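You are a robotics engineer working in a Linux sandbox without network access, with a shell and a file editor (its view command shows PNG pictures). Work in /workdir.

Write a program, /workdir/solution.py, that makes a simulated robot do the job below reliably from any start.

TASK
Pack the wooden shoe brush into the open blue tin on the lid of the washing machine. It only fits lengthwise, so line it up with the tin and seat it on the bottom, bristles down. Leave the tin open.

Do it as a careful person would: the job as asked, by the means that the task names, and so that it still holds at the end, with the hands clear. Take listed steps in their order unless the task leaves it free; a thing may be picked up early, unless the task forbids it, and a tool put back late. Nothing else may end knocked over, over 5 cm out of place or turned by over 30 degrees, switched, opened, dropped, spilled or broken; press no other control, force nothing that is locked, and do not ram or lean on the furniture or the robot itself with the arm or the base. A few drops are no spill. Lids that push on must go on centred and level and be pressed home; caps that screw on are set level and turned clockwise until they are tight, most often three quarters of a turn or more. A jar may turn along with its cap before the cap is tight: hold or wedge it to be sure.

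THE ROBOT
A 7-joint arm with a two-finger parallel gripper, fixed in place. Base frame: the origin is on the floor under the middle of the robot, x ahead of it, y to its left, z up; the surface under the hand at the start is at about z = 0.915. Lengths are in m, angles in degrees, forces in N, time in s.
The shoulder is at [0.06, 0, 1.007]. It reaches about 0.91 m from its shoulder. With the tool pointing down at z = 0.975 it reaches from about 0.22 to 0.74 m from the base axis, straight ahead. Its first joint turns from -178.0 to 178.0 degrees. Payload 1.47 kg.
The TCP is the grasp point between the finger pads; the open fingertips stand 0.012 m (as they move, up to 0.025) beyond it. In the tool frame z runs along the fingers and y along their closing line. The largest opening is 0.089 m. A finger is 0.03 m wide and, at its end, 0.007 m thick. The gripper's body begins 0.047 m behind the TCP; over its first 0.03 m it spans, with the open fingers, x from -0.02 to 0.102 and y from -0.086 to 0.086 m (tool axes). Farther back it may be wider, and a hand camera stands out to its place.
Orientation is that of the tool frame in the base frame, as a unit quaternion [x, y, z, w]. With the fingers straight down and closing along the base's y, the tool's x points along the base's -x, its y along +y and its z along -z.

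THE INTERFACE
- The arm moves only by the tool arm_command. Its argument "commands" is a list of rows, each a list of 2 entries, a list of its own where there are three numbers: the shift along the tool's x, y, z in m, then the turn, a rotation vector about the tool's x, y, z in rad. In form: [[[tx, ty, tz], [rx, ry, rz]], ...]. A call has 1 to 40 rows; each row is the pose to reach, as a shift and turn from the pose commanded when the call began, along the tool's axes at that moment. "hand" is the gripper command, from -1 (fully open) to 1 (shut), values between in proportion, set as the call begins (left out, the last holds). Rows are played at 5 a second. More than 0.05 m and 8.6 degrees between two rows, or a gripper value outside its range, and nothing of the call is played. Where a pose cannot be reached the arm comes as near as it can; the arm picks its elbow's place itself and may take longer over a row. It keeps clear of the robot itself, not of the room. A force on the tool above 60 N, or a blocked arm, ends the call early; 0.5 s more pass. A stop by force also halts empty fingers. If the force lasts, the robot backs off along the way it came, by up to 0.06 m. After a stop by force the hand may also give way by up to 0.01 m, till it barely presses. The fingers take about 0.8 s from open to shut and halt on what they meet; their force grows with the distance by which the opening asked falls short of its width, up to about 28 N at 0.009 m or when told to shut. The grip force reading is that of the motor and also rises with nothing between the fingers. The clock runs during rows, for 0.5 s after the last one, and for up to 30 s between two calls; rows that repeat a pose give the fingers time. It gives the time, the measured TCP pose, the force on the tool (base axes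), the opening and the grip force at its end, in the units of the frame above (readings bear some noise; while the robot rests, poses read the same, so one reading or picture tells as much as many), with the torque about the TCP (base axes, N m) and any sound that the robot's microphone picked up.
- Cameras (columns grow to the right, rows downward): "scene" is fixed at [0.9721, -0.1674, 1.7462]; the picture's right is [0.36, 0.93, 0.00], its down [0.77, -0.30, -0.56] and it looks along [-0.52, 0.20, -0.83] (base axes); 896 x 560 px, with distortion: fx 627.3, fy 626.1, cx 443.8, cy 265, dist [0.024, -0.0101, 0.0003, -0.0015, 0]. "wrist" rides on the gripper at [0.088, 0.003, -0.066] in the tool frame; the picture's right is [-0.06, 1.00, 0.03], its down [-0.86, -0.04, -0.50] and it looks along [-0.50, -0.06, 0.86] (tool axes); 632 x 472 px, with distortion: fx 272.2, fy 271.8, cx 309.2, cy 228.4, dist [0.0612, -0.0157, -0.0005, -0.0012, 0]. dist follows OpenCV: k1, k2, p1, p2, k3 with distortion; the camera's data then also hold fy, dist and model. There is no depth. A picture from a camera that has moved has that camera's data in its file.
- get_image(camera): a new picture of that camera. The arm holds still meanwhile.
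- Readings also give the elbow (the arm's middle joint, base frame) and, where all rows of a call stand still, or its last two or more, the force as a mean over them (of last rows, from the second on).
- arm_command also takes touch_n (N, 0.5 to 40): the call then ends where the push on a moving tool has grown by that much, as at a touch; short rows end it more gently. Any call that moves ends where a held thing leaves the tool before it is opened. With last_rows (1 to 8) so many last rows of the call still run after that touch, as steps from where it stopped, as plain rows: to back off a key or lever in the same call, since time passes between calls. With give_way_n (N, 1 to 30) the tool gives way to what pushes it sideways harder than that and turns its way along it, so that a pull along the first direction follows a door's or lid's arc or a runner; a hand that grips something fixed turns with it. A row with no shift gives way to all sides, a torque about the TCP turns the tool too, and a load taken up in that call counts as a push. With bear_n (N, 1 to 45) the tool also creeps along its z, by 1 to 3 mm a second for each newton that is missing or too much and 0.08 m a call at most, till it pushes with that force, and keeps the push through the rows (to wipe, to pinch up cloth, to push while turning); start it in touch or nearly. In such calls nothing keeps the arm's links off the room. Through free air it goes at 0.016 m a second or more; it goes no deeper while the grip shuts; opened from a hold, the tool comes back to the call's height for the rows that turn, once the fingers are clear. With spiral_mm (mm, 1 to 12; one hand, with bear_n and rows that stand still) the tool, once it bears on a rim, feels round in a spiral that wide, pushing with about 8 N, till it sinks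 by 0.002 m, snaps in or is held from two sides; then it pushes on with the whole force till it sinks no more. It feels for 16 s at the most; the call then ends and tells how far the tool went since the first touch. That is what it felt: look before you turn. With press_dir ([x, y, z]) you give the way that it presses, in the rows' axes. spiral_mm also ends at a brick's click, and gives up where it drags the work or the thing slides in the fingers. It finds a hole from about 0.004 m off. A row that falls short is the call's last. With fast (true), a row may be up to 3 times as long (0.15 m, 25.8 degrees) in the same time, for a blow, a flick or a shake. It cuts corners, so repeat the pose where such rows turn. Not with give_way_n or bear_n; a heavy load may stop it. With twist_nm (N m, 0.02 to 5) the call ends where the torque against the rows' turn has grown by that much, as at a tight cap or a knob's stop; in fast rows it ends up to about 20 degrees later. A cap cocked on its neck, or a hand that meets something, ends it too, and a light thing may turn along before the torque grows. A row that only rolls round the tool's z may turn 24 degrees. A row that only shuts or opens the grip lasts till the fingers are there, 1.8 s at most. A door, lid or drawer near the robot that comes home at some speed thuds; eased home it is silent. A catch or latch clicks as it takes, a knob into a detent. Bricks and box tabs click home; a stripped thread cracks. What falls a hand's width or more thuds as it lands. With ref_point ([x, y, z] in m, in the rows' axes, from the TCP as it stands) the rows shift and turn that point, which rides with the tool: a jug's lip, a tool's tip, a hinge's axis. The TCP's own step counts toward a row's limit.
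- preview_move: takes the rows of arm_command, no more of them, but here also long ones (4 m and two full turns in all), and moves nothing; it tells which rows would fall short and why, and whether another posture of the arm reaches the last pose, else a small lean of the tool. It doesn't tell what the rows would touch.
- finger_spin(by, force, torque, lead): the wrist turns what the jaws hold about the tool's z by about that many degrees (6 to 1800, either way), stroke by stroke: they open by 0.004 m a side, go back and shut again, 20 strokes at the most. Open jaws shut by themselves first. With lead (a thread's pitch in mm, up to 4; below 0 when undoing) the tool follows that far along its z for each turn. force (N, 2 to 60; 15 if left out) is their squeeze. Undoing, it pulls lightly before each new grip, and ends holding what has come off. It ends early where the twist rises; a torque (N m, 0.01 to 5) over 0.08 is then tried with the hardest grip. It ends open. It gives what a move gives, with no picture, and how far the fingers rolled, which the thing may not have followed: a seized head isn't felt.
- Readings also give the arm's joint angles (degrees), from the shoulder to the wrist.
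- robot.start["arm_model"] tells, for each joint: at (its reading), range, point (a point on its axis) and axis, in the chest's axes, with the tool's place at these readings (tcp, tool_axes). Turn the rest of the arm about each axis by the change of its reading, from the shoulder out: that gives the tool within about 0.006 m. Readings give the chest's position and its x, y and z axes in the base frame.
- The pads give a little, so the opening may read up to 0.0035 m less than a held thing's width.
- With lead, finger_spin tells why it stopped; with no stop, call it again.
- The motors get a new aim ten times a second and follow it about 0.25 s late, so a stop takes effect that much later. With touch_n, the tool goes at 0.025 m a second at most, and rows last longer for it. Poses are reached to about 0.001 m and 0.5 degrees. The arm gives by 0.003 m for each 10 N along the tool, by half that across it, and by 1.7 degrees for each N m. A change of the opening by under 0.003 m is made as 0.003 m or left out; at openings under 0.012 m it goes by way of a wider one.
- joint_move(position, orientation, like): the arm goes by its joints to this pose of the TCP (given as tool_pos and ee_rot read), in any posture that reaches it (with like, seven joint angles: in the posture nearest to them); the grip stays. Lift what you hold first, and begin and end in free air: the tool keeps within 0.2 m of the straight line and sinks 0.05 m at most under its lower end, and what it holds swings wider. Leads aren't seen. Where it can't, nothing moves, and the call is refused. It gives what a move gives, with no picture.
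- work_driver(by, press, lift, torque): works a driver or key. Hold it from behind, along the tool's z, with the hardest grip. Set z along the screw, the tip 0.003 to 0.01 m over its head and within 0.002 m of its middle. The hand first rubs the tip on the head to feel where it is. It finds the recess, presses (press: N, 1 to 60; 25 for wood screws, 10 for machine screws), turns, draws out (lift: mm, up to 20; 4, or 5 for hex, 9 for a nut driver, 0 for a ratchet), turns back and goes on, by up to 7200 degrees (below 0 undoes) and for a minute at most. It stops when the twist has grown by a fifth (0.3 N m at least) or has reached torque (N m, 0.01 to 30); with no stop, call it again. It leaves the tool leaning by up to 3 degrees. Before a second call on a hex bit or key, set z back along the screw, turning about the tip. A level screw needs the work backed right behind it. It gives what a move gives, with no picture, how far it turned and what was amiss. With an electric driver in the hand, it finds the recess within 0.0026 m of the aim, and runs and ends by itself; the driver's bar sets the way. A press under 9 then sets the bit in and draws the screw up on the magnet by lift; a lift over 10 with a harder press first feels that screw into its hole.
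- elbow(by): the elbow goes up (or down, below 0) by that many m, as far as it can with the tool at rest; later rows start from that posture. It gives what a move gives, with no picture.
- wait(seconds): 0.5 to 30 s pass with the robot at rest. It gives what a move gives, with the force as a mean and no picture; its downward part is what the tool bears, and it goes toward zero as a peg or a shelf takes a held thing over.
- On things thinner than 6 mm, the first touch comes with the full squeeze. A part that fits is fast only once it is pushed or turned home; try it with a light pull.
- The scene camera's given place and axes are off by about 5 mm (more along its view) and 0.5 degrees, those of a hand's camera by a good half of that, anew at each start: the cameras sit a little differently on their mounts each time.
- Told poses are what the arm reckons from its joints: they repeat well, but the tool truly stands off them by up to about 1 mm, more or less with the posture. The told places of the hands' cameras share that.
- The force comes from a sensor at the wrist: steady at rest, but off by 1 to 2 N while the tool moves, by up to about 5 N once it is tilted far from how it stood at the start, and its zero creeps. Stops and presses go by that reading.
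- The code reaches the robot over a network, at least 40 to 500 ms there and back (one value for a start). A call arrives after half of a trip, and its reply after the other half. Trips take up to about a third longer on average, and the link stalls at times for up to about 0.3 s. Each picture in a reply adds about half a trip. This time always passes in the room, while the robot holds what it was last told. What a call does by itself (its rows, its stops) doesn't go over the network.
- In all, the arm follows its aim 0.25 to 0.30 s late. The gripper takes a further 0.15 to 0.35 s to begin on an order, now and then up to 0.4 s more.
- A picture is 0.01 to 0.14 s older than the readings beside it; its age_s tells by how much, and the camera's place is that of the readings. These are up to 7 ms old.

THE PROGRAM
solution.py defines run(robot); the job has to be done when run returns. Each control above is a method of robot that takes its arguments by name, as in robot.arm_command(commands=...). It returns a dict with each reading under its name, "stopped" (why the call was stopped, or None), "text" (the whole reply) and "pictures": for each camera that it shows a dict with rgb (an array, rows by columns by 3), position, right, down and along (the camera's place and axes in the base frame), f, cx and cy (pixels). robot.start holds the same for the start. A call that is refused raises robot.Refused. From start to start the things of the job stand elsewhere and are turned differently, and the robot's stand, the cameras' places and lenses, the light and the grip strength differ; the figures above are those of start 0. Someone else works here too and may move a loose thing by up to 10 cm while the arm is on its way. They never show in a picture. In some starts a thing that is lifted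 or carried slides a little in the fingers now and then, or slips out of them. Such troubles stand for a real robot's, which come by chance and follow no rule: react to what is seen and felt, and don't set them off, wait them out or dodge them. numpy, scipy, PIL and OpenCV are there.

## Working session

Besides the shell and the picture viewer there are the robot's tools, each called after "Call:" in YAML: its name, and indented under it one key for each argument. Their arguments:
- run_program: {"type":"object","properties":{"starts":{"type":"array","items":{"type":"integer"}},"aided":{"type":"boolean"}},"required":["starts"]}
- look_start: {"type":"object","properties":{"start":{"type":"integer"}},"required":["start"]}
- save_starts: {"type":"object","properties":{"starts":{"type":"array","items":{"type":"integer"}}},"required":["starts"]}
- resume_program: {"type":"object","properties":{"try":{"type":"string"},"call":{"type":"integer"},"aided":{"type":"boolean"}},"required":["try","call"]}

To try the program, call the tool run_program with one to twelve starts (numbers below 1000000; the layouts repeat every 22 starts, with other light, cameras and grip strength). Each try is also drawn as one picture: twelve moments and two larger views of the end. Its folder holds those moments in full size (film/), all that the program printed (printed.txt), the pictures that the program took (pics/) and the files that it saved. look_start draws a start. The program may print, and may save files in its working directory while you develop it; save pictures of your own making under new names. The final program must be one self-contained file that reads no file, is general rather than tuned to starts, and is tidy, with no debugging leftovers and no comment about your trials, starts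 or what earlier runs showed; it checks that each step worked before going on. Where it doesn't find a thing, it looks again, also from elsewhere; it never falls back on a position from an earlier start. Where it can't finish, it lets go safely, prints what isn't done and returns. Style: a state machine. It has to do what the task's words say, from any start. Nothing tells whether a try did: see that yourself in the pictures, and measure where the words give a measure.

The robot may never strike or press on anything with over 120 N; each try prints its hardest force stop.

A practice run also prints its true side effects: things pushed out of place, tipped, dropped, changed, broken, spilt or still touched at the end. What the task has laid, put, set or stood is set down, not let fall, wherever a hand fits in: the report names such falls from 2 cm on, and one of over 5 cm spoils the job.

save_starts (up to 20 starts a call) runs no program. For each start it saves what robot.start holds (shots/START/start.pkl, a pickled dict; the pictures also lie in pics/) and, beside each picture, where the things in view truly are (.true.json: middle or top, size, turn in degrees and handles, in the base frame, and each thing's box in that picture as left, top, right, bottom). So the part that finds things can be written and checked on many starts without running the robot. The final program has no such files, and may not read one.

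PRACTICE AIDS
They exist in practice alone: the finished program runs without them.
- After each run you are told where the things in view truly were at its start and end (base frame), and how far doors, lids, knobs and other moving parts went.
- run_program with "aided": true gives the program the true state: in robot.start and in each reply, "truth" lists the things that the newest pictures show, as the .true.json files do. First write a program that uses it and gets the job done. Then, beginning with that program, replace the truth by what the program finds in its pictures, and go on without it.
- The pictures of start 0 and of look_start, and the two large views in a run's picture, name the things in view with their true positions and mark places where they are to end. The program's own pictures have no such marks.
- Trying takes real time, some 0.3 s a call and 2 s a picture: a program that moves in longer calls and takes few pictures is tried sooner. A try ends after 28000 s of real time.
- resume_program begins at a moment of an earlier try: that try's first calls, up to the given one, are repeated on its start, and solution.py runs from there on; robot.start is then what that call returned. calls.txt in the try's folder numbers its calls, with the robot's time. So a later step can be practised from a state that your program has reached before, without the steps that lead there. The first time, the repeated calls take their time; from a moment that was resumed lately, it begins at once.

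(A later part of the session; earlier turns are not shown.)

```bash
cd /workdir && cat src/d_planning.py
```

```text
# ---------------------------------------------------------------- the arm's reach and bulk

SHOULDER = np.array([0.06, 0.0, 1.007])
UPPER_ARM, FOREARM, ELBOW_OFFSET, WRIST_OFFSET, HAND_LENGTH = 0.2977, 0.3512, 0.0775, 0.076, 0.247
SHORTEST_SPAN, LONGEST_SPAN = 0.22, UPPER_ARM + FOREARM - 0.005
FULL_OPENING = 0.089
BRUSH_WIDTH = 0.042
NARROWEST_HOLD = 0.026


def posture(tools):
    """The wrist's place and the forearm's direction for tool poses, with the elbow up."""
    along = tools[:, :3, 2]
    hub = tools[:, :3, 3] - HAND_LENGTH * along - SHOULDER
    forearm = unit(hub * (1, 1, 0))
    for _ in range(3):
        wrist = hub - WRIST_OFFSET * unit(forearm - along * dot(forearm, along)[:, None])
        span = norm(wrist)
        bend = np.arccos(np.clip((span ** 2 + FOREARM ** 2 - UPPER_ARM ** 2) / (2 * span * FOREARM), -1, 1))
        slope = (np.arcsin(wrist[:, 2] / span) - bend - np.arcsin(ELBOW_OFFSET / FOREARM))[:, None]
        forearm = unit(wrist * (1, 1, 0)) * np.cos(slope) + UP * np.sin(slope)
    return wrist + SHOULDER, forearm


def reachable(tools, spare=0.0, bend=15, roll=155):
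    """Whether the arm takes these poses with its elbow and wrist bent and its last joint off its limits."""
    wrist, forearm = posture(tools)
    span = norm(wrist - SHOULDER)
    outward = unit(np.cross(np.cross(tools[:, :3, 2], forearm), tools[:, :3, 2]))
    return ((span > SHORTEST_SPAN + spare) & (span < LONGEST_SPAN - spare)
            & (angle_between(forearm, tools[:, :3, 2]) > bend) & (angle_between(outward, tools[:, :3, 0]) < roll))


def within_reach(tool):
    """The tool pose, drawn in toward the shoulder as far as the arm's length demands."""
    inward = unit((SHOULDER - tool[:3, 3]) * (1, 1, 0))
    tools = shift(*np.outer(inward, np.arange(0, 0.3, 0.003))) @ tool
    return tools[np.argmax(norm(posture(tools)[0] - SHOULDER) < LONGEST_SPAN - 0.004)]


def raised(tool, rise):
    return within_reach(shift(z=rise) @ tool)


def fingertip(opening):
    """How far the fingertips, which swing on links, stand beyond the TCP."""
    return np.sqrt(0.0547 ** 2 - (opening / 2 - 0.0095) ** 2) - 0.03


def hand_boxes(opening, held=None):
    """Fingers, knuckles, body, camera and what is held, in the tool frame."""
    half, tip = opening / 2, fingertip(opening)
    knuckle = min(half + 0.049, 0.086)
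    slant = np.eye(4)
    slant[1, 2] = -1
    finger = np.array([box((-0.0155, half, tip - 0.009), (0.0155, half + 0.007, tip)),
                       box((-0.0155, half, tip - 0.04), (0.0155, half + 0.0135, tip - 0.009)),
                       shift(0, half + 0.0135, tip - 0.0375) @ slant @ box((-0.02, -0.012, -0.0355), (0.02, 0, 0))])
    body = [box((-0.02, -knuckle, -0.1), (0.02, knuckle, tip - 0.073)),
            box((-0.045, -0.055, -0.27), (0.045, 0.055, -0.077)),
            box((-0.08, -0.03, -0.14), (-0.045, 0.03, -0.077)),
            box((0.045, -0.022, -0.14), (0.106, 0.022, -0.047))]
    return np.array([*finger, *turn(z=180) @ finger, *body, *(held.boxes() if held else [])])


def arm_boxes(tools):
    """Forearm, elbow and the bow of the wrist for tool poses."""
    wrist, forearm = posture(tools)
    upright = frames(wrist, forearm, unit(np.cross(UP, forearm)))
    rolled = frames(wrist, forearm, unit(np.cross(forearm, tools[:, :3, 2])))
    return np.stack([upright @ box((-0.36, -0.05, -0.05), (0.05, 0.05, 0.05)),
                     upright @ box((-0.4, -0.1, -0.135), (-0.27, 0.08, 0.05)),
                     rolled @ box((-0.16, -0.105, -0.045), (0.05, 0.0, 0.045))], axis=1)


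class Room:
    """What the arm keeps clear of: the surface, the machine's console, the wall with its shelf, and the things."""

    def __init__(self, surface, console, things):
        self.surface = surface
        fixed = [box((0.3, -1, surface - 0.2), (1.2, 1, surface + 0.004)),
                 box((console, -1, surface), (1.3, 1, surface + 0.07)),
                 shift(console, 0, surface + 0.07) @ turn(y=24) @ box((0, -1, 0), (0.2, 1, 0.25)),
                 box((0, -0.8, surface), (1.2, -0.46, 1.8)),
                 box((0, -0.8, 1.41), (1.2, -0.33, 1.8))]
        self.boxes = np.vstack([fixed] + [thing.boxes() for thing in things if thing])

    def clearance(self, tools, hand, with_surface=True):
        moving = np.concatenate([tools[:, None] @ hand, arm_boxes(tools)], axis=1)
        return separation(moving[:, :, None], self.boxes if with_surface else self.boxes[1:]).min(axis=(1, 2))


# ---------------------------------------------------------------- planning

STANDOFF = 0.06
CARRY_HEIGHT = 0.035
SEAT = 0.0035  # so far off the middle of the tin, toward the hinge, the fingers have room beside the brush
TIPPING_ROLL = 58  # set down with this roll, the brush settles on its next face
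TIPPING_OPENING = 0.045


def cheapest_path(costs):
    """The nodes on the cheapest way through a graph, from its first node to its last."""
    totals, previous = csgraph.dijkstra(costs, directed=False, indices=0, return_predecessors=True)
    if np.isinf(totals[-1]):
        raise Trouble("there is no clear way for the arm")
    path = [len(totals) - 1]
    while path[0]:
        path.insert(0, previous[path[0]])
    return path


def lattice(start, goal):
    """Tool poses all over the surface, in each stage of the turn from start to goal, with these two first and last.

    Also returns their places in a space where neighbours lie about 1 apart.
    """
    a, b = tool_coordinates(start), tool_coordinates(goal)
    stages = int(norm(b[3:] - a[3:]) / 25) + 1
    heights = np.arange(min(a[2], b[2]), max(a[2], b[2]) + 0.17, 0.025)
    nodes = combinations(np.arange(0.35, 0.9, 0.035), np.arange(-0.35, 0.36, 0.035), heights, range(stages + 1))
    nodes = np.vstack([(*a[:3], 0), nodes, (*b[:3], stages)])
    tools = tool_poses(np.c_[nodes[:, :3], a[3:] + (b - a)[3:] * nodes[:, 3:] / stages])
    return tools, nodes / (0.035, 0.035, 0.025, 1)


def plan_route(start, goal, room, hand, risk):
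    """Stops on a short way to the goal that keeps its distance from everything. risk weighs the places on the way."""
    ends = np.array([start, goal])
    at_ends = room.clearance(ends, hand) - 0.002

    def is_clear(tools):
        clear = reachable(tools, -0.002)
        away = norm(tools[clear, None, :3, 3] - ends[:, :3, 3])
        clear[clear] = room.clearance(tools[clear], hand) >= np.minimum((at_ends + 0.15 * away).min(axis=1), 0.019)
        return clear

    def leg_cost(a, b):
        tools = line([a, b], 0.015, 5)
        return 0.1 + gap(a, b)[0] * risk(tools[:, :3, 3]).mean() if is_clear(tools).all() else np.inf

    if leg_cost(start, goal) < np.inf:
        return [goal]
    tools, places = lattice(start, goal)
    usable = np.r_[True, is_clear(tools[1:-1]), True]
    tools, tree = tools[usable], KDTree(places[usable])
    links = [(end, other) for end in (0, tree.n - 1) for other in tree.query(tree.data[end], min(60, tree.n))[1][1:]]
    a, b = np.unique(np.vstack([tree.query_pairs(1.8, output_type="ndarray"), np.sort(links)]), axis=0).T
    risks = risk(tools[:, :3, 3])
    graph = csr_matrix((norm((tree.data[a] - tree.data[b]) * (1, 1, 0.7, 0.3)) * (risks[a] + risks[b]), (a, b)), (tree.n,) * 2)
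    for _ in range(150):
        path = cheapest_path(graph)
        blocked = [sorted(leg) for leg in zip(path, path[1:]) if leg_cost(*tools[list(leg)]) == np.inf]
        if not blocked:
            break
        graph[tuple(np.transpose(blocked))] = np.inf
    stops = tools[path]
    short_cuts = np.zeros((len(stops), len(stops)))
    short_cuts[np.triu_indices(len(stops), 1)] = [leg_cost(*leg) for leg in itertools.combinations(stops, 2)]
    return stops[cheapest_path(short_cuts)[1:]]


def hold(flip, pitch=0.0, offset=0.0, roll=0.0, twist=0.0):
    """Tool poses in the brush's frame, with the ends of the fingers on the sides of the block."""
    return (shift(offset, 0, 0.032) @ turn(z=twist) @ turn(x=roll) @ turn(y=pitch) @ turn(z=flip)
            @ FINGERS_DOWN @ shift(z=0.007 - fingertip(BRUSH_WIDTH)))


def is_handy(grip):
    """Whether a grip, the tool's pose in the brush's frame, is from above, near the middle and not too deep."""
    offset, _, depth = apply(grip, fingertip(BRUSH_WIDTH) * UP)
    return angle_between(grip[:3, 2], -UP) < 22 and abs(offset) < 0.018 and 0.021 < depth < 0.033


def packing_path(tin, grip):
    """Tool poses from above the tin to just below its bottom, or None if this grip won't do.

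    On the way in, the hand leans more and more away from the lid, which its knuckle would otherwise meet.
    """
    if not is_handy(grip):
        return None
    lean = 11.5 + 0.08 * angle_between(grip[:3, 2], -UP)
    stages = [(-0.003, 0.108, 0.3), (-0.001, 0.058, 0.6), (0.003, 0.037, 1.0), (SEAT, 0.024, 1.0)]
    across, height, share = np.transpose(stages)
    way = tin.pose @ shift(0, across, height) @ turn(x=lean * share) @ shift(z=-0.025)
    paths = [way @ turn(z=flip) @ grip for flip in (0, 180)]
    outward = tin.pose[:3, 3] - SHOULDER
    return max((path for path in paths if reachable(path).all()), key=lambda path: path[0, :3, 0] @ outward,
               default=None)


def grasp_options(brush, tin):
    """Reachable tool poses on the brush from which it can be laid flat, each with a cost."""
    options = combinations((0, 180), range(-60, 61, 5), (-0.036, -0.024, -0.012, 0, 0.012, 0.024, 0.036),
                           range(-18, 19, 6), range(-40, 41, 10))
    tools = brush.pose @ hold(*options.T)
    usable = angle_between(tools[:, :3, 2], -UP) < 55
    usable[usable] = reachable(tools[usable], 0.004) & reachable(tools[usable] @ shift(z=-STANDOFF), 0.002)
    options, tools = options[usable], tools[usable]
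    farther, hand = replace(tin, pose=shift(0.008) @ tin.pose), hand_boxes(BRUSH_WIDTH)

    @lru_cache(maxsize=None)
    def detour(*key):
        if extent(hold(*key) @ hand, -UP).max() > -0.004:
            return np.inf
        return 4 * (packing_path(farther, hold(*key)) is None) + abs(brush.lying) / 30

    costs = norm(options[:, 1:] / (25, 0.025, 10, 18)) ** 2 + 0.3 * (1 - tools[:, 0, 0])
    return [(cost + detour(*option[:3]), brush, tool) for cost, option, tool in zip(costs, options, tools)]


def plan_grasp(brush, tin, room):
    """The most natural grasp that is clear: the brush in the frame that it is taken by, tool pose and opening."""
    options = [option for framed in brush.framings() for option in grasp_options(framed, tin)]
    way_in, tin_boxes = shift(z=np.linspace(-STANDOFF, 0, 5)), tin.boxes()
    closing = {opening: np.array([hand_boxes(width) for width in np.linspace(opening, BRUSH_WIDTH, 5)])
               for opening in (FULL_OPENING, 0.066, 0.054, 0.048)}
    best, best_cost = None, np.inf
    for own_cost, framed, tool in sorted(options, key=lambda option: option[0])[:3000]:
        for opening, hands in closing.items():
            cost = own_cost + 30 * (FULL_OPENING - opening)
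            if cost < best_cost and separation((tool @ hands)[:, :4, None], tin_boxes).min() > -0.001:
                clearance = room.clearance(np.array([*tool @ way_in, raised(tool, CARRY_HEIGHT)]), hands[0]).min()
                cost += (max(0.01 - clearance, 0) / 0.004) ** 2
                if clearance > -0.001 and cost < best_cost:
                    best, best_cost = (framed, tool, opening), cost
    return best


def plan_drag(brush, tin, room, free_space):
    """A pose of the shut fingers on top of the brush, and a slide that takes it to where it can be grasped."""
    middle, place = brush.middle(), tin.pose[:3, 3]
    if tin.surrounds(middle):
        skew = (heading(tin.pose[:3, 0]) - heading(brush.pose[:3, 0]) + 90) % 180 - 90
        slides = [shift(*(place + SEAT * tin.pose[:3, 1])[:2]) @ turn(z=skew) @ shift(*-middle[:2])]
    else:
        way = heading(middle - place if tin.surrounds(middle, 0.1) else SHOULDER - middle)
        slides = sorted(sidestep(way + np.array([0, 40, -40, 80, -80]), 0.04),
                        key=lambda slide: not free_space.contains(apply(slide @ slide, brush.pose[None, :3, 3]))[0])
    top = shift(*apply(brush.pose, brush.block().mean(axis=0))[:2], extent(brush.boxes(), UP).max())
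    options = combinations((0, 0.02, -0.02, 0.04, -0.04), (0, 0.005, -0.005, 0.01, -0.01), range(0, 360, 30), range(-60, 61, 5))
    along, across, spin, lean = options[np.argsort(norm(options / (0.01, 0.005, np.inf, 20)))].T
    tools = (top @ turn(z=heading(brush.pose[:3, 0])) @ shift(along, across) @ turn(z=spin) @ turn(x=lean)
             @ FINGERS_DOWN @ shift(z=-fingertip(0)))
    hand = hand_boxes(0)
    for slide, tool in itertools.product(slides, tools[reachable(tools, 0.004)]):
        stops = np.array([shift(z=CARRY_HEIGHT) @ tool, tool, slide @ tool])
        if reachable(stops).all() and room.clearance(stops, hand).min() > 0.002:
            return tool, slide
    raise Trouble("the brush lies where the hand cannot get at it")


def stance(held, roll):
    """The tool's pose over a spot where it sets the held brush down with a roll, as low as the knuckles allow."""
    tool = brush_roll(roll) @ inverse(held.pose)
    lowest = max(-apply(brush_roll(roll), held.vertices())[:, 2].min(),
                 extent(tool @ hand_boxes(TIPPING_OPENING), -UP).max() + 0.002)
    return shift(z=lowest) @ tool


def parking_spots(held, roll, here, tin, room, free_space):
    """Free spots where the held brush can be set down and then gripped well, the nearest first."""
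    x, y, yaw = combinations(np.arange(0.42, 0.76, 0.02), np.arange(-0.32, 0.33, 0.02), range(0, 360, 15)).T
    spots = shift(x, y, room.surface) @ turn(z=yaw)
    tools = spots @ stance(held, roll)
    costs = (norm(tools[:, :3, 3] - here[:3, 3]) + 0.001 * angle_between(tools[:, :3, 0], here[:3, 0])
             + 2 * np.maximum(norm(spots[:, :2, 3] - SHOULDER[:2]) - 0.64, 0))
    grips = [hold(*key) for key in combinations((0, 180), (0, -10, 10, -20, 20))]
    grips = [grip for grip in grips if packing_path(tin, grip) is not None] or grips
    under_brush = combinations(np.linspace(-0.075, 0.075, 11), np.linspace(-0.045, 0.045, 7), [0])
    under_hand = combinations((-0.03, 0, 0.03), np.linspace(0, -0.14, 10) * np.sign(roll), [0])
    open_hand = hand_boxes(FULL_OPENING)

    def is_roomy(tool):
        way_out = tool @ shift(z=[0, -STANDOFF])
        return (reachable(way_out, 0.008, bend=35).all()
                and room.clearance(way_out, open_hand, with_surface=False).min() > 0.012)

    for index in np.argsort(costs):
        spot = spots[index]
        if free_space.contains(apply(spot, np.vstack([under_brush, under_hand]))).all() and is_roomy(tools[index]):
            if any(is_roomy(spot @ grip) for grip in grips):
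                yield spot
```

```bash
cd /workdir && cat src/e_job.py | head -c 29000
```

```text
# ---------------------------------------------------------------- the robot

class Arm:
    def __init__(self, robot):
        self.robot = robot
        self.reading = robot.start
        self.camera_offset = np.zeros(3)
        self.calibrated = False

    @property
    def pose(self):
        pose = shift(*self.reading["tool_pos"])
        pose[:3, :3] = Rotation.from_quat(self.reading["ee_rot"]).as_matrix()
        return pose

    @property
    def opening(self):
        return self.reading["grip_width"]

    def calibrate_camera(self):
        """Finds where the hand camera truly sits from how it sees the open fingers."""
        spread = dict(x=0.003, y=0.003, z=0.003, roll=0.3, pitch=0.3, yaw=0.3)
        seen, support = refine(Fingertips(self.pose, self.opening), [self.picture()], spread, (35, 20, 10, 5, 3, 3))
        if support > 0.6:
            self.camera_offset, self.calibrated = -(inverse(self.pose) @ seen.pose)[:3, 3], True

    def picture(self, camera="wrist"):
        picture = self.robot.get_image(camera=camera)["pictures"][camera]
        return View(picture, self.pose[:3, :3] @ self.camera_offset) if camera == "wrist" else View(picture)

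    def look(self):
        """What the hand camera sees past the fingers."""
        return self.picture().without(self.pose @ hand_boxes(self.opening)[:6])

    def unfold(self, tool):
        """Goes to a pose with the elbow straight up and the last joint in the middle of its range."""
        self.reading = self.robot.joint_move(position=tool[:3, 3].tolist(),
                                             orientation=Rotation.from_matrix(tool[:3, :3]).as_quat().tolist(),
                                             like=[float(heading(tool[:3, 3] - SHOULDER)), 0, 0, 90, 0, 70, 0])

    def move(self, stops, step, angle_step, **options):
        """Moves through the stops, by so much in each row. Tells whether it got to the last one."""
        tools = line([self.pose, *stops], step, angle_step)
        for first in range(0, len(tools), 40):
            rows = [[move[:3, 3].tolist(), np.radians(rotation_vector(move)).tolist()]
                    for move in inverse(self.pose) @ tools[first:first + 40]]
            self.reading = self.robot.arm_command(commands=rows, **options)
            if self.reading["stopped"]:
                return False
        return near(self.pose, tools[-1], 0.006, 3)

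    def set_opening(self, opening):
        hand = float(np.clip(1 - 2 * opening / FULL_OPENING, -1, 1))
        self.reading = self.robot.arm_command(commands=[[[0, 0, 0], [0, 0, 0]]] * 2, hand=hand)


# ---------------------------------------------------------------- the job

class Job:
    """A state machine: each state is a method that does one step, checks it and returns the next state."""

    MOST_VISITS = 30
    NUDGES = (0.0, 0.0, 0.002, -0.002, 0.004, -0.004)

    def __init__(self, robot):
        self.robot = robot
        self.arm = Arm(robot)
        self.surface = 0.925
        self.console = 0.9
        self.free_space = FreeSpace()
        self.tin = None
        self.brush = None  # where it lies
        self.tumbled = False  # whether it lies in, on or against the tin
        self.held = None  # the brush in the tool frame, while it is gripped
        self.askew = False  # whether the fingers have caught it across its edges
        self.target = None
        self.grasp_opening = FULL_OPENING
        self.path = None
        self.rim_touches = 0

    def run(self):
        state, visits, setbacks = self.prepare, Counter(), Counter()
        while state:
            visits[state] += 1
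            if visits[state] > self.MOST_VISITS:
                return self.give_up(f"the step '{state.__name__}' keeps failing")
            try:
                state = state()
            except Slipped:
                state = self.recover
            except (Trouble, self.robot.Refused) as trouble:
                setbacks[state] += 1
                if setbacks[state] > 2:
                    return self.give_up(trouble)
                state = self.recover

    # ---- states

    def prepare(self):
        self.arm.set_opening(FULL_OPENING)
        scene = self.arm.picture("scene")
        self.tin, self.brush = detect_tin(scene, self.surface), detect_brush(scene, self.surface)
        if self.tin:
            self.free_space.add(scene, self.tin.pose[:3, 3])
        self.arm.calibrate_camera()
        for side in (0.0, 0.15, -0.15):
            with suppress(self.robot.Refused):
                self.arm.unfold(shift(z=0.06) @ self.lookout((0.5, side)))
                return self.find_tin
        raise Trouble("the arm does not unfold")

    def find_tin(self):
        """Measures the tin, and with it the height of the surface, from two sides."""
        baseline = 0.15 if self.held else 0.07
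        for sighting in self.sightings(self.tin, detect_tin):
            self.tin, place = sighting, sighting.pose[:2, 3]
            views = [self.look_down_on(place + (0, side)) for side in (-baseline, baseline)]
            guesses = filter(None, [sighting, *(detect_tin(view, self.surface) for view in views)])
            self.tin = best_fit(guesses, views, dict(x=0.02, y=0.02, z=0.01, yaw=10, scale=0.003, lid_angle=5))
            if self.tin and norm(self.tin.pose[:2, 3] - place) > 0.06:
                return self.find_tin
            if self.tin:
                self.surface = self.tin.pose[2, 3]
                return self.carry if self.held else self.find_brush
        raise Trouble("the tin is nowhere to be seen")

    def find_brush(self):
        """Looks down on the brush. Where none is seen lying free, it may have tumbled at the tin."""
        for sighting in self.sightings(self.brush, detect_brush):
            place = sighting.middle()
            self.brush, self.tumbled = detect_brush(self.look_down_on(place[:2]), self.surface), False
            if self.tin.surrounds(self.brush.middle(), 0.06) if self.brush else self.tin.surrounds(place, 0.12):
                break
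            if self.brush and norm((self.brush.middle() - place)[:2]) > 0.09:
                return self.find_brush
            if self.brush:
                self.console = max(self.console, apply(self.brush.pose, self.brush.vertices())[:, 0].max() + 0.02)
                return self.approach
        return self.survey

    def survey(self):
        """Looks at the tin from all sides for a brush that lies in it, on it or against it."""
        place = self.tin.pose[:2, 3]
        views = [self.look_down_on(place + farther * unit(place), slant)
                 for farther, slant in ((0, 0), (-0.03, -32), (-0.12, 0), (-0.03, 32), (0.13, 0))]
        self.tin = best_fit([self.tin], views, dict(x=0.01, y=0.01, z=0.001, yaw=4))
        if not self.tin:
            return self.find_tin
        self.brush, self.tumbled = detect_tumbled(views, self.tin), True
        if not self.brush:
            raise Trouble("the brush is nowhere to be seen")
        return self.verify if self.is_packed(self.brush, roughly=True) else self.approach

    def approach(self):
        plan = plan_grasp(self.brush, self.tin, self.room())
        if not plan:
            return self.drag
        self.brush, self.target, self.grasp_opening = plan
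        if self.grasp_opening < self.arm.opening - 0.003:
            self.arm.set_opening(self.grasp_opening)
        self.travel(self.target @ shift(z=-STANDOFF))
        self.arm.set_opening(self.grasp_opening)
        seen = self.see_brush_again()
        if not seen:
            return self.find_brush
        still_there = near(seen.pose, self.brush.pose, 0.006, 4)
        self.target = seen.pose @ inverse(self.brush.pose) @ self.target
        self.brush = seen
        return self.grasp if still_there else self.approach

    def drag(self):
        """Slides a brush that cannot be grasped under the fingertips to where it can."""
        tool, slide = plan_drag(self.brush, self.tin, Room(self.surface, self.console, [self.tin]), self.free_space)
        self.arm.set_opening(0)
        self.travel(shift(z=CARRY_HEIGHT) @ tool)
        if not self.glide([shift(z=-0.012) @ tool], 0.002, touch_n=2) and near(self.arm.pose, tool, 0.012, 3):
            self.glide([slide @ self.arm.pose], 0.002, bear_n=3, press_dir=(-self.arm.pose[2, :3]).tolist())
            self.brush = replace(self.brush, pose=slide @ self.brush.pose)
        self.glide([raised(self.arm.pose, STANDOFF)], 0.008)
        return self.find_brush

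    def grasp(self):
        self.glide([self.target], 0.004, touch_n=4)
        seen = self.see_brush_again()
        if seen and near(seen.pose, self.brush.pose, 0.005, 6) and near(self.arm.pose, self.target, 0.004, 3):
            self.arm.set_opening(0)
            if NARROWEST_HOLD < self.arm.opening < self.grasp_opening - 0.002:
                self.held, self.brush = replace(seen, pose=inverse(self.arm.pose) @ seen.pose), None
                self.askew = abs(self.held.pose[1, 1]) < 0.99 and self.arm.opening > BRUSH_WIDTH + 0.001
                return self.lift
            self.arm.set_opening(self.grasp_opening)
        self.glide([self.target @ shift(z=-STANDOFF)], 0.01)
        self.brush = seen or self.brush
        return self.find_brush

    def lift(self):
        """Lifts the brush clear of the surface or the tin. Should the tin come along, both are put back."""
        start = self.arm.pose
        self.glide([raised(start, 0.02 if self.tumbled else CARRY_HEIGHT)], 0.008)
        if self.tumbled and self.has_tin_followed(start):
            self.glide([start], 0.002, touch_n=4)
            self.let_go(self.grasp_opening)
            self.glide([start @ shift(z=-STANDOFF)], 0.005)
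            return self.survey
        rise = self.tin.rim + 0.025 - self.height_of(self.carried())
        if rise > 0 and self.tin.surrounds(self.carried().middle(), 0.015):
            self.glide([raised(self.arm.pose, rise)], 0.008)
        self.tumbled = False
        return self.carry if self.measure_grip(self.arm.look()) else self.park

    def carry(self):
        self.path = packing_path(self.tin, inverse(self.held.pose))
        if self.path is None or self.held.lying or self.askew:
            return self.park
        self.travel(self.path[0])
        return self.align

    def park(self):
        """Sets the brush down on a free spot within easy reach, rolled toward its bristles, to take it anew."""
        can_tip = is_handy(inverse(self.held.pose)) and not self.askew
        rolls = {0: [], 90: [-1], -90: [1], 180: [1, -1]}[self.held.lying] if can_tip else []
        choices = ((spot, roll) for roll in [TIPPING_ROLL * way for way in rolls] + [0]
                   for spot in parking_spots(self.held, roll, self.arm.pose, self.tin, self.room(), self.free_space))
        spot, roll = next(choices, (None, None))
        if spot is None:
            raise Trouble("there is no free spot for the brush")
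        self.travel(raised(spot @ stance(self.held, roll), CARRY_HEIGHT))
        self.measure_grip(self.arm.look())
        self.glide(shift(z=[0.015, -0.012]) @ within_reach(spot @ stance(self.held, roll)), 0.002, touch_n=3)
        if roll:
            self.let_go(self.arm.opening + 0.003)
            self.glide([shift(*self.arm.pose[:2, 2] * -0.035) @ self.arm.pose], 0.003)
            self.brush = replace(self.brush.framings()[0], pose=spot)
        else:
            self.let_go(0.066)
        self.glide([within_reach(self.arm.pose @ shift(z=-STANDOFF))], 0.01)
        return self.find_brush

    def align(self):
        """Sees the brush and the tin in one picture, and lines them up."""
        view = self.arm.look()
        self.measure_grip(view)
        self.tin = best_fit([self.tin], [view.without(self.carried().boxes())], dict(x=0.01, y=0.01, z=0.0005, yaw=4))
        if not self.tin:
            return self.find_tin
        self.path = packing_path(self.tin, inverse(self.held.pose))
        in_line = self.path is not None and near(self.arm.pose, self.path[0], 0.005, 3)
        return self.insert if in_line else self.carry

    def insert(self):
        """Lowers the brush until it touches. Where that is the rim, it tries again a little farther along."""
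        nudge = self.NUDGES[self.rim_touches % len(self.NUDGES)]
        self.path = shift(*self.tin.pose[:3, 0] * nudge) @ self.path
        self.glide(self.path[:1], 0.002)
        self.glide(self.path[1:], 0.0025, touch_n=3)
        view = self.arm.look()
        near_wall = min(self.tin.boxes()[:2], key=lambda wall: norm(wall[:3, 3] - view.position))
        self.measure_grip(view.without([near_wall]))
        if self.is_packed(self.carried(), roughly=True):
            return self.release
        self.rim_touches += 1
        self.back_out_of_tin()
        return self.align

    def release(self):
        self.let_go(self.arm.opening + 0.005)
        self.back_out_of_tin()
        return self.verify

    def verify(self):
        views = [self.arm.look(), self.look_down_on(self.tin.pose[:2, 3])]
        self.tin = best_fit([self.tin], views, dict(x=0.01, y=0.01, z=0.001, yaw=4, lid_angle=3))
        if not self.tin:
            return self.find_tin
        x, y, _ = apply(self.brush.pose, 0.025 * UP)
        flat = shift(x, y, self.surface + self.tin.floor) @ turn(z=heading(self.brush.pose[:3, 0]))
        seen = best_fit([replace(self.brush, pose=flat)], views, dict(x=0.005, y=0.01, z=0.005, roll=3, pitch=5, yaw=5))
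        if seen and self.is_packed(seen):
            return self.finish
        return self.approach if self.tumbled else self.find_brush

    def recover(self):
        """Draws back from whatever went wrong and takes stock."""
        pose = self.arm.pose
        rise = np.clip(self.surface + 0.13 - pose[2, 3], 0.0, 0.08)
        self.glide([raised(pose, rise)], 0.005, touch_n=8)
        return self.find_tin

    def finish(self):
        print("Done: the brush lies in the open tin, bristles down.")

    def give_up(self, reason):
        if self.held and self.tin:
            with suppress(Trouble, self.robot.Refused):
                self.park()
        with suppress(Trouble, self.robot.Refused):
            if self.held:
                self.glide([shift(z=-self.height_of(self.carried()) - 0.005) @ self.arm.pose], 0.003, touch_n=3)
                self.let_go(self.arm.opening + 0.006)
            self.travel(self.lookout(self.arm.pose[:2, 3]))
        print(f"Not done: the brush is not known to be seated in the tin, because {reason}.")

    # ---- moving

    def room(self):
        return Room(self.surface, self.console, (self.tin, self.brush))

    def glide(self, stops, step, angle_step=3, **options):
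        arrived = self.arm.move(stops, step, angle_step, **options)
        if self.held and (not arrived or self.arm.opening < NARROWEST_HOLD):
            self.check_hold()
        return arrived

    def check_hold(self):
        self.arm.set_opening(0)
        if self.arm.opening < NARROWEST_HOLD:
            self.brush, self.held = self.carried(), None
            raise Slipped()

    def travel(self, goal):
        hand = hand_boxes(self.arm.opening, self.held)
        for stop in plan_route(self.arm.pose, goal, self.room(), hand, self.risk()):
            if not near(self.arm.pose, stop, 0.001, 0.3) and not self.glide([stop], 0.018 if self.held else 0.03, 7):
                raise Trouble("the arm was held up on its way")

    def risk(self):
        """A weight for the places on a way: the brush is carried low, and well inside the edge of the surface."""
        if not self.held:
            return lambda points: np.ones(len(points))
        margin = self.free_space.margin(self.surface)
        return lambda points: 1 + 300 * (points[:, 2] - self.surface) ** 2 + 300 * np.maximum(0.07 - margin(points), 0)

    def back_out_of_tin(self):
        way_out = [tool for tool in self.path[::-1] if tool[2, 3] > self.arm.pose[2, 3] + 0.005]
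        if way_out and not self.glide(way_out, 0.005):
            raise Trouble("the hand was held up in the tin")

    def let_go(self, opening):
        self.brush, self.held = self.carried(), None
        self.arm.set_opening(opening)

    # ---- looking

    def lookout(self, place, slant=0):
        """A tool pose above all things, from which the camera looks down on a place, straight or from one side."""
        outward = np.array([place[0], max(place[1], -0.32)]) - SHOULDER[:2]
        height = 0.21 if self.held or slant else 0.17
        return (shift(*SHOULDER[:2], self.surface + 0.04) @ turn(z=heading(outward)) @ turn(x=slant)
                @ shift(np.clip(norm(outward) - 0.06, 0.38, 0.71), 0, height) @ turn(y=-30) @ FINGERS_DOWN)

    def look_down_on(self, place, slant=0):
        hand = hand_boxes(FULL_OPENING, self.held)
        while abs(slant) > 3 and self.room().clearance(self.lookout(place, slant)[None], hand) < 0.025:
            slant *= 0.8
        self.travel(self.lookout(place, slant))
        if not self.held and self.arm.opening < FULL_OPENING - 0.003:
            self.arm.set_opening(FULL_OPENING)
        if not self.held and not self.arm.calibrated:
            self.arm.calibrate_camera()
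        view = self.arm.look()
        self.free_space.add(view, np.append(place, self.surface))
        return view

    def sightings(self, last_known, detect):
        """Where a thing may be: where it last was, then wherever a camera shows it from here, above and all round."""
        if last_known:
            yield last_known
        here = self.arm.pose
        above = raised(here, max(self.surface + 0.21 - here[2, 3], 0))
        for stop in [here, above, *map(self.lookout, combinations((0.5, 0.8), (0.25, 0.0, -0.25)))]:
            self.travel(stop)
            views = self.arm.look(), self.arm.picture("scene")
            yield from filter(None, (detect(view, self.surface) for view in views))

    def see_brush_again(self):
        """Measures the brush anew from near by. Of a tumbled one too little may show for that."""
        view = self.arm.look()
        if self.tumbled:
            return None if is_gone(self.brush, view) else self.brush
        spread = dict(x=0.01, y=0.01, z=0.001, roll=8 if abs(self.brush.lying) == 90 else 0.1, yaw=5, taper=0.003)
        return best_fit([self.brush], [view], spread, (25, 14, 9, 5, 3, 3))

    def measure_grip(self, view):
        """Finds how the brush sits between the fingers, which as a rule turn it square to their faces."""
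        along = unit(self.held.pose[:3, 0] * (1, 0, 1))
        middle = apply(self.held.pose, 0.03 * UP) * (1, 0, 1)
        across = np.array([0, np.sign(self.held.pose[1, 1]), 0])
        square = frames(middle[None], along[None], across[None])[0] @ shift(z=-0.03)
        play = 6 if self.askew else 0.5
        spread = dict(x=0.005, y=0.001 * play, z=0.005, roll=play, pitch=3, yaw=play, taper=0.001)
        held = best_fit([replace(self.held, pose=self.arm.pose @ square)], [view], spread, (35, 20, 10, 5, 3, 3))
        if held:
            self.held = replace(held, pose=inverse(self.arm.pose) @ held.pose)
        else:
            self.check_hold()
        return held is not None

    def has_tin_followed(self, start):
        """Whether the tin has moved with the hand since the hand left this pose."""
        followed = replace(self.tin, pose=self.arm.pose @ inverse(start) @ self.tin.pose)
        view = self.arm.look().without(self.carried().boxes())
        seen = best_fit([self.tin, followed], [view], dict(x=0.005, y=0.005, roll=0.5, pitch=0.5, yaw=3))
        return seen is not None and seen.pose[2, 3] > self.surface + 0.01

    def carried(self):
        return replace(self.held, pose=self.arm.pose @ self.held.pose)

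    def height_of(self, brush):
        return -extent(brush.boxes(), -UP).max() - self.surface

    def is_packed(self, brush, roughly=False):
        """Whether the brush stands on its bristles on the bottom of the tin."""
        tilt, play = (22, 0.014) if roughly else (10, 0.009)
        upright = not brush.lying and angle_between(brush.pose[:3, 2], UP) < tilt
        on_bottom = brush.pose[2, 3] < self.surface + self.tin.floor + play
        return upright and on_bottom and self.tin.surrounds(brush.middle())


def run(robot):
    Job(robot).run()
```

```bash
cd /workdir && cat t10.py && cat ed.py && cat hook.py few.py && cat lg.sh lg2.sh
```

```text
from t7 import *
def tip(a):
    i,k=a; rng=np.random.default_rng(1000*i+k)
    s,t=shot(i); pb,yb=get(t,'shoe brush'); z=pb[2]; p,y=get(t,'laces tin'); tin=Tin(shift(*p[:2],z)@turn(z=y)); F=Free(LID.get(i,(.7,-.08)),tin)
    pol=np.array([rng.uniform(.75,.85),rng.uniform(-.25,0)]); c0=F.contains; F.contains=lambda P: c0(P)&(norm(P[:,:2]-pol).min()>.045)
    for _ in range(200):
        u=rng.uniform(); b=Brush(sidestep(rng.uniform(0,360),rng.uniform(0,.1))@shift(*(pb*u+p*(1-u))[:2],z)@turn(z=rng.uniform(0,360)),[90,90,180][k%3])
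        if F.margin(apply(b.pose,b.vertices()))>-.005 and separation(b.boxes()[:,None],tin.boxes()).min()>.001 and not tin.surrounds(b.middle()): break
    con=max(.9,apply(b.pose,b.vertices())[:,0].max()+.02); j=Job.__new__(Job); j.surface=z; j.held=None
    room=Room(z,con,[tin,b]); t0=time.time(); o=f'{i:2d}/{k} {b.pose[:2,3]} {heading(b.pose[:3,0]):.0f} '; kind=''
    try:
        plan=plan_grasp(b,tin,room); here=j.lookout(b.pose[:2,3])
        if not plan:
            kind='drag'; tool,slide=plan_drag(b,tin,Room(z,con,[tin]),F); plan_route(here,shift(z=.035)@tool,room,hand_boxes(0),ONE); return kind,o+f'{time.time()-t0:.1f}s'
        fb,tool,op=plan; d=desc(fb,tool); o+=f'{fb.lying} {d} op {op} '
        kind='approach'; plan_route(here,tool@shift(z=-STANDOFF),room,hand_boxes(op),ONE)
        grip=hold(*d[:3]); held=Brush(inverse(grip),fb.lying); up=raised(tool,.035); room=Room(z,con,[tin])
        if not is_handy(grip): kind='flat'; next(parking_spots(held,0,up,tin,room,F)); return 'flat',o
        kind='spot'; spot,roll=next((sp,r) for r in {90:[-58],-90:[58],180:[58,-58]}[fb.lying] for sp in parking_spots(held,r,up,tin,room,F))
        g=spot@stance(held,roll); o+=f'{tool_coordinates(up)[3:].round()}->{tool_coordinates(g)}'
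        kind='to'; plan_route(up,raised(spot@stance(held,roll*ROLLED),.035),room,hand_boxes(.042,held),ONE)
        kind='from'; g=within_reach(shift(*g[:2,2]*-.035)@g@shift(z=-STANDOFF)); plan_route(g,j.lookout(spot[:2,3]),Room(z,con,[tin,Brush(spot)]),hand_boxes(.044),ONE)
        return 'ok',o
    except (Trouble,StopIteration) as e: return 'FAIL '+kind,o+repr(e)[:30]
ROLLED=int(sys.argv[2])
if __name__=='__main__':
    with Pool(2) as p: R=p.map(tip,[(i,k) for i in range(22) for k in range(int(sys.argv[1]))],4)
    print(Counter(k for k,_ in R)); n=Counter()
    for k,o in sorted(R):
        n[k]+=1
        if k not in('ok','flat') and n[k]<9: print(k,o)
class F:
    def __init__(s,n): s.n='/workdir/'+n; s.s=open(s.n).read()
    def rep(s,a,b):
        assert s.s.count(a)==1,(s.s.count(a),a)
        s.s=s.s.replace(a,b); s.w(); return s
    def between(s,a,b,new):
        i=s.s.index(a); j=s.s.index(b,i) if b else len(s.s); s.s=s.s[:i]+new+s.s[j:]; s.w(); return s
    def w(s): open(s.n,'w').write(s.s)
G=lambda:F('src/a_geometry.py'); M=lambda:F('src/b_models.py'); C=lambda:F('src/c_vision.py'); P=lambda:F('src/d_planning.py'); J=lambda:F('src/e_job.py')


# ---- development hook
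import pickle, functools, traceback
_L=[]; _V=[]; _J=[None]
def _log(*a): _L.append(' '.join(str(x) for x in a))
def _f(p): return f"[{p[0,3]:.4f} {p[1,3]:.4f} {p[2,3]:.4f} yaw {heading(p[:3,0]):.1f} tilt {angle_between(np.abs(p[:3,2]),UP):.1f}]"
def _truth(r):
    o=''
    for t in r.get('truth') or []:
        if t['name'] in('shoe brush','laces tin') and 'centre' in t: o+=f" {t['name'][-5:]}:{t['centre'][:2]} z{t['foot_top_z'][0]} y{t['yaw']} t{t['tilt']}"
    return o
class _R:
    def __init__(s,r): s.r=r; s.start=r.start; s.Refused=r.Refused; s.n=0
    def __getattr__(s,n):
        def call(**k):
            s.n+=1
            try: o=getattr(s.r,n)(**k)
            except s.Refused as e: _log('   REFUSED',n,e); raise
            if n=='get_image':
                j=_J[0]; _V.append((s.n,o['pictures'],j.arm.pose,j.arm.camera_offset.copy(),o.get('truth'),{a:getattr(j,a) and vars(getattr(j,a)) for a in('tin','brush','held')},j.surface)); _log(f"   {s.n} pic {k['camera']}",_truth(o))
            else:
                p=shift(*o['tool_pos']); p[:3,:3]=Rotation.from_quat(o['ee_rot']).as_matrix()
                _log(f"   {s.n} t{o['time']:.0f} {len(k.get('commands',[]))}r",{a:round(b,2) for a,b in k.items() if a in('hand','touch_n')} or '',_f(p),'w',o['grip_width'],'F',o['force'],'j',[round(x) for x in o['joint angles']],(o['stopped'] or '')[:70],_truth(o))
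            return o
        return call
def _wrap(n):
    f=getattr(Job,n)
    @functools.wraps(f)
    def g(s):
        _J[0]=s; _log('STATE',n); s.__dict__.setdefault('trail',[]).append(n)
        try: return f(s)
        except Exception as e: _log('  EXC',repr(e)); s.trail.append('!'+type(e).__name__); raise
        finally: _log('  =>',*(f"{a} {_f(getattr(s,a).pose)} {getattr(getattr(s,a),'lying','')}" for a in('tin','brush','held') if getattr(s,a)), 'carried '+_f(s.carried().pose) if s.held else '')
    setattr(Job,n,g)
for _n in 'prepare find_tin find_brush survey approach drag grasp lift carry park align insert release verify recover'.split(): _wrap(_n)
_refine=refine
def refine(t,v,s,r):
    o,su=_refine(t,v,s,r); _log('     fit',type(t).__name__,_f(o.pose),f'sup {su:.2f} cov {min(coverage(o,x) for x in v):.2f}',{k:round(float(x),4) for k,x in vars(o).items() if k!='pose'}); return o,su
def run(robot):
    j=Job(_R(robot)); _J[0]=j
    try:
        if 'setup' in globals(): setup(j)
        j.run()
    except Exception: print(traceback.format_exc())
    finally:
        print(' '.join(j.trail).replace('prepare ','').replace('find_tin','T').replace('find_brush','B').replace('approach','A').replace('grasp','G').replace('lift','L').replace('carry','C').replace('recover','R').replace('survey','S'),f"t={j.arm.reading['time']:.0f}")
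        open('log.txt','w').write('\n'.join(_L)+'\n'); pickle.dump(_V,open('views.pkl','wb'))
def setup(j): j.MOST_VISITS=12
#!/bin/bash
# compact log: lg.sh run
grep -v "fit " /workdir/runs/$1/log.txt | sed 's/ F \[[^]]*\]//; s/ s tin:/ T/; s/  *brush:/ B/; s/stopped in row [0-9]*: the force on the tool changed by as much as was as[ked]*/TOUCH/; s/: the held thing left the tool; the commanded pose is/ SLIP/; s/yaw /y/; s/tilt /t/' | grep -v " pic \|=>" | if [ -n "$2" ]; then cat; else sed 's/ j \[[^]]*\]//'; fi | tr -d ",'" | sed 's/^ *//; s/STATE //' | cut -c1-200
#!/bin/bash
grep -v "fit \| pic " /workdir/runs/$1/log.txt | sed 's/ F \[[^]]*\]//; s/ j \[[^]]*\]//; s/=> tin \[[^]]*\]/=>/; s/stopped in row [0-9]*: the force on the tool changed by as much as was as[ked]*/TOUCH/; s/: the held thing left the tool; the commanded pose is/ SLIP/; s/yaw /y/g; s/tilt /t/g' | tr -d ",'" | sed 's/^ *//; s/STATE //' | grep -v "hand: -1.0" | awk '{ if ($1=="=>") { if ($0!=last) print; last=$0 } else print }' | cut -c1-170
```

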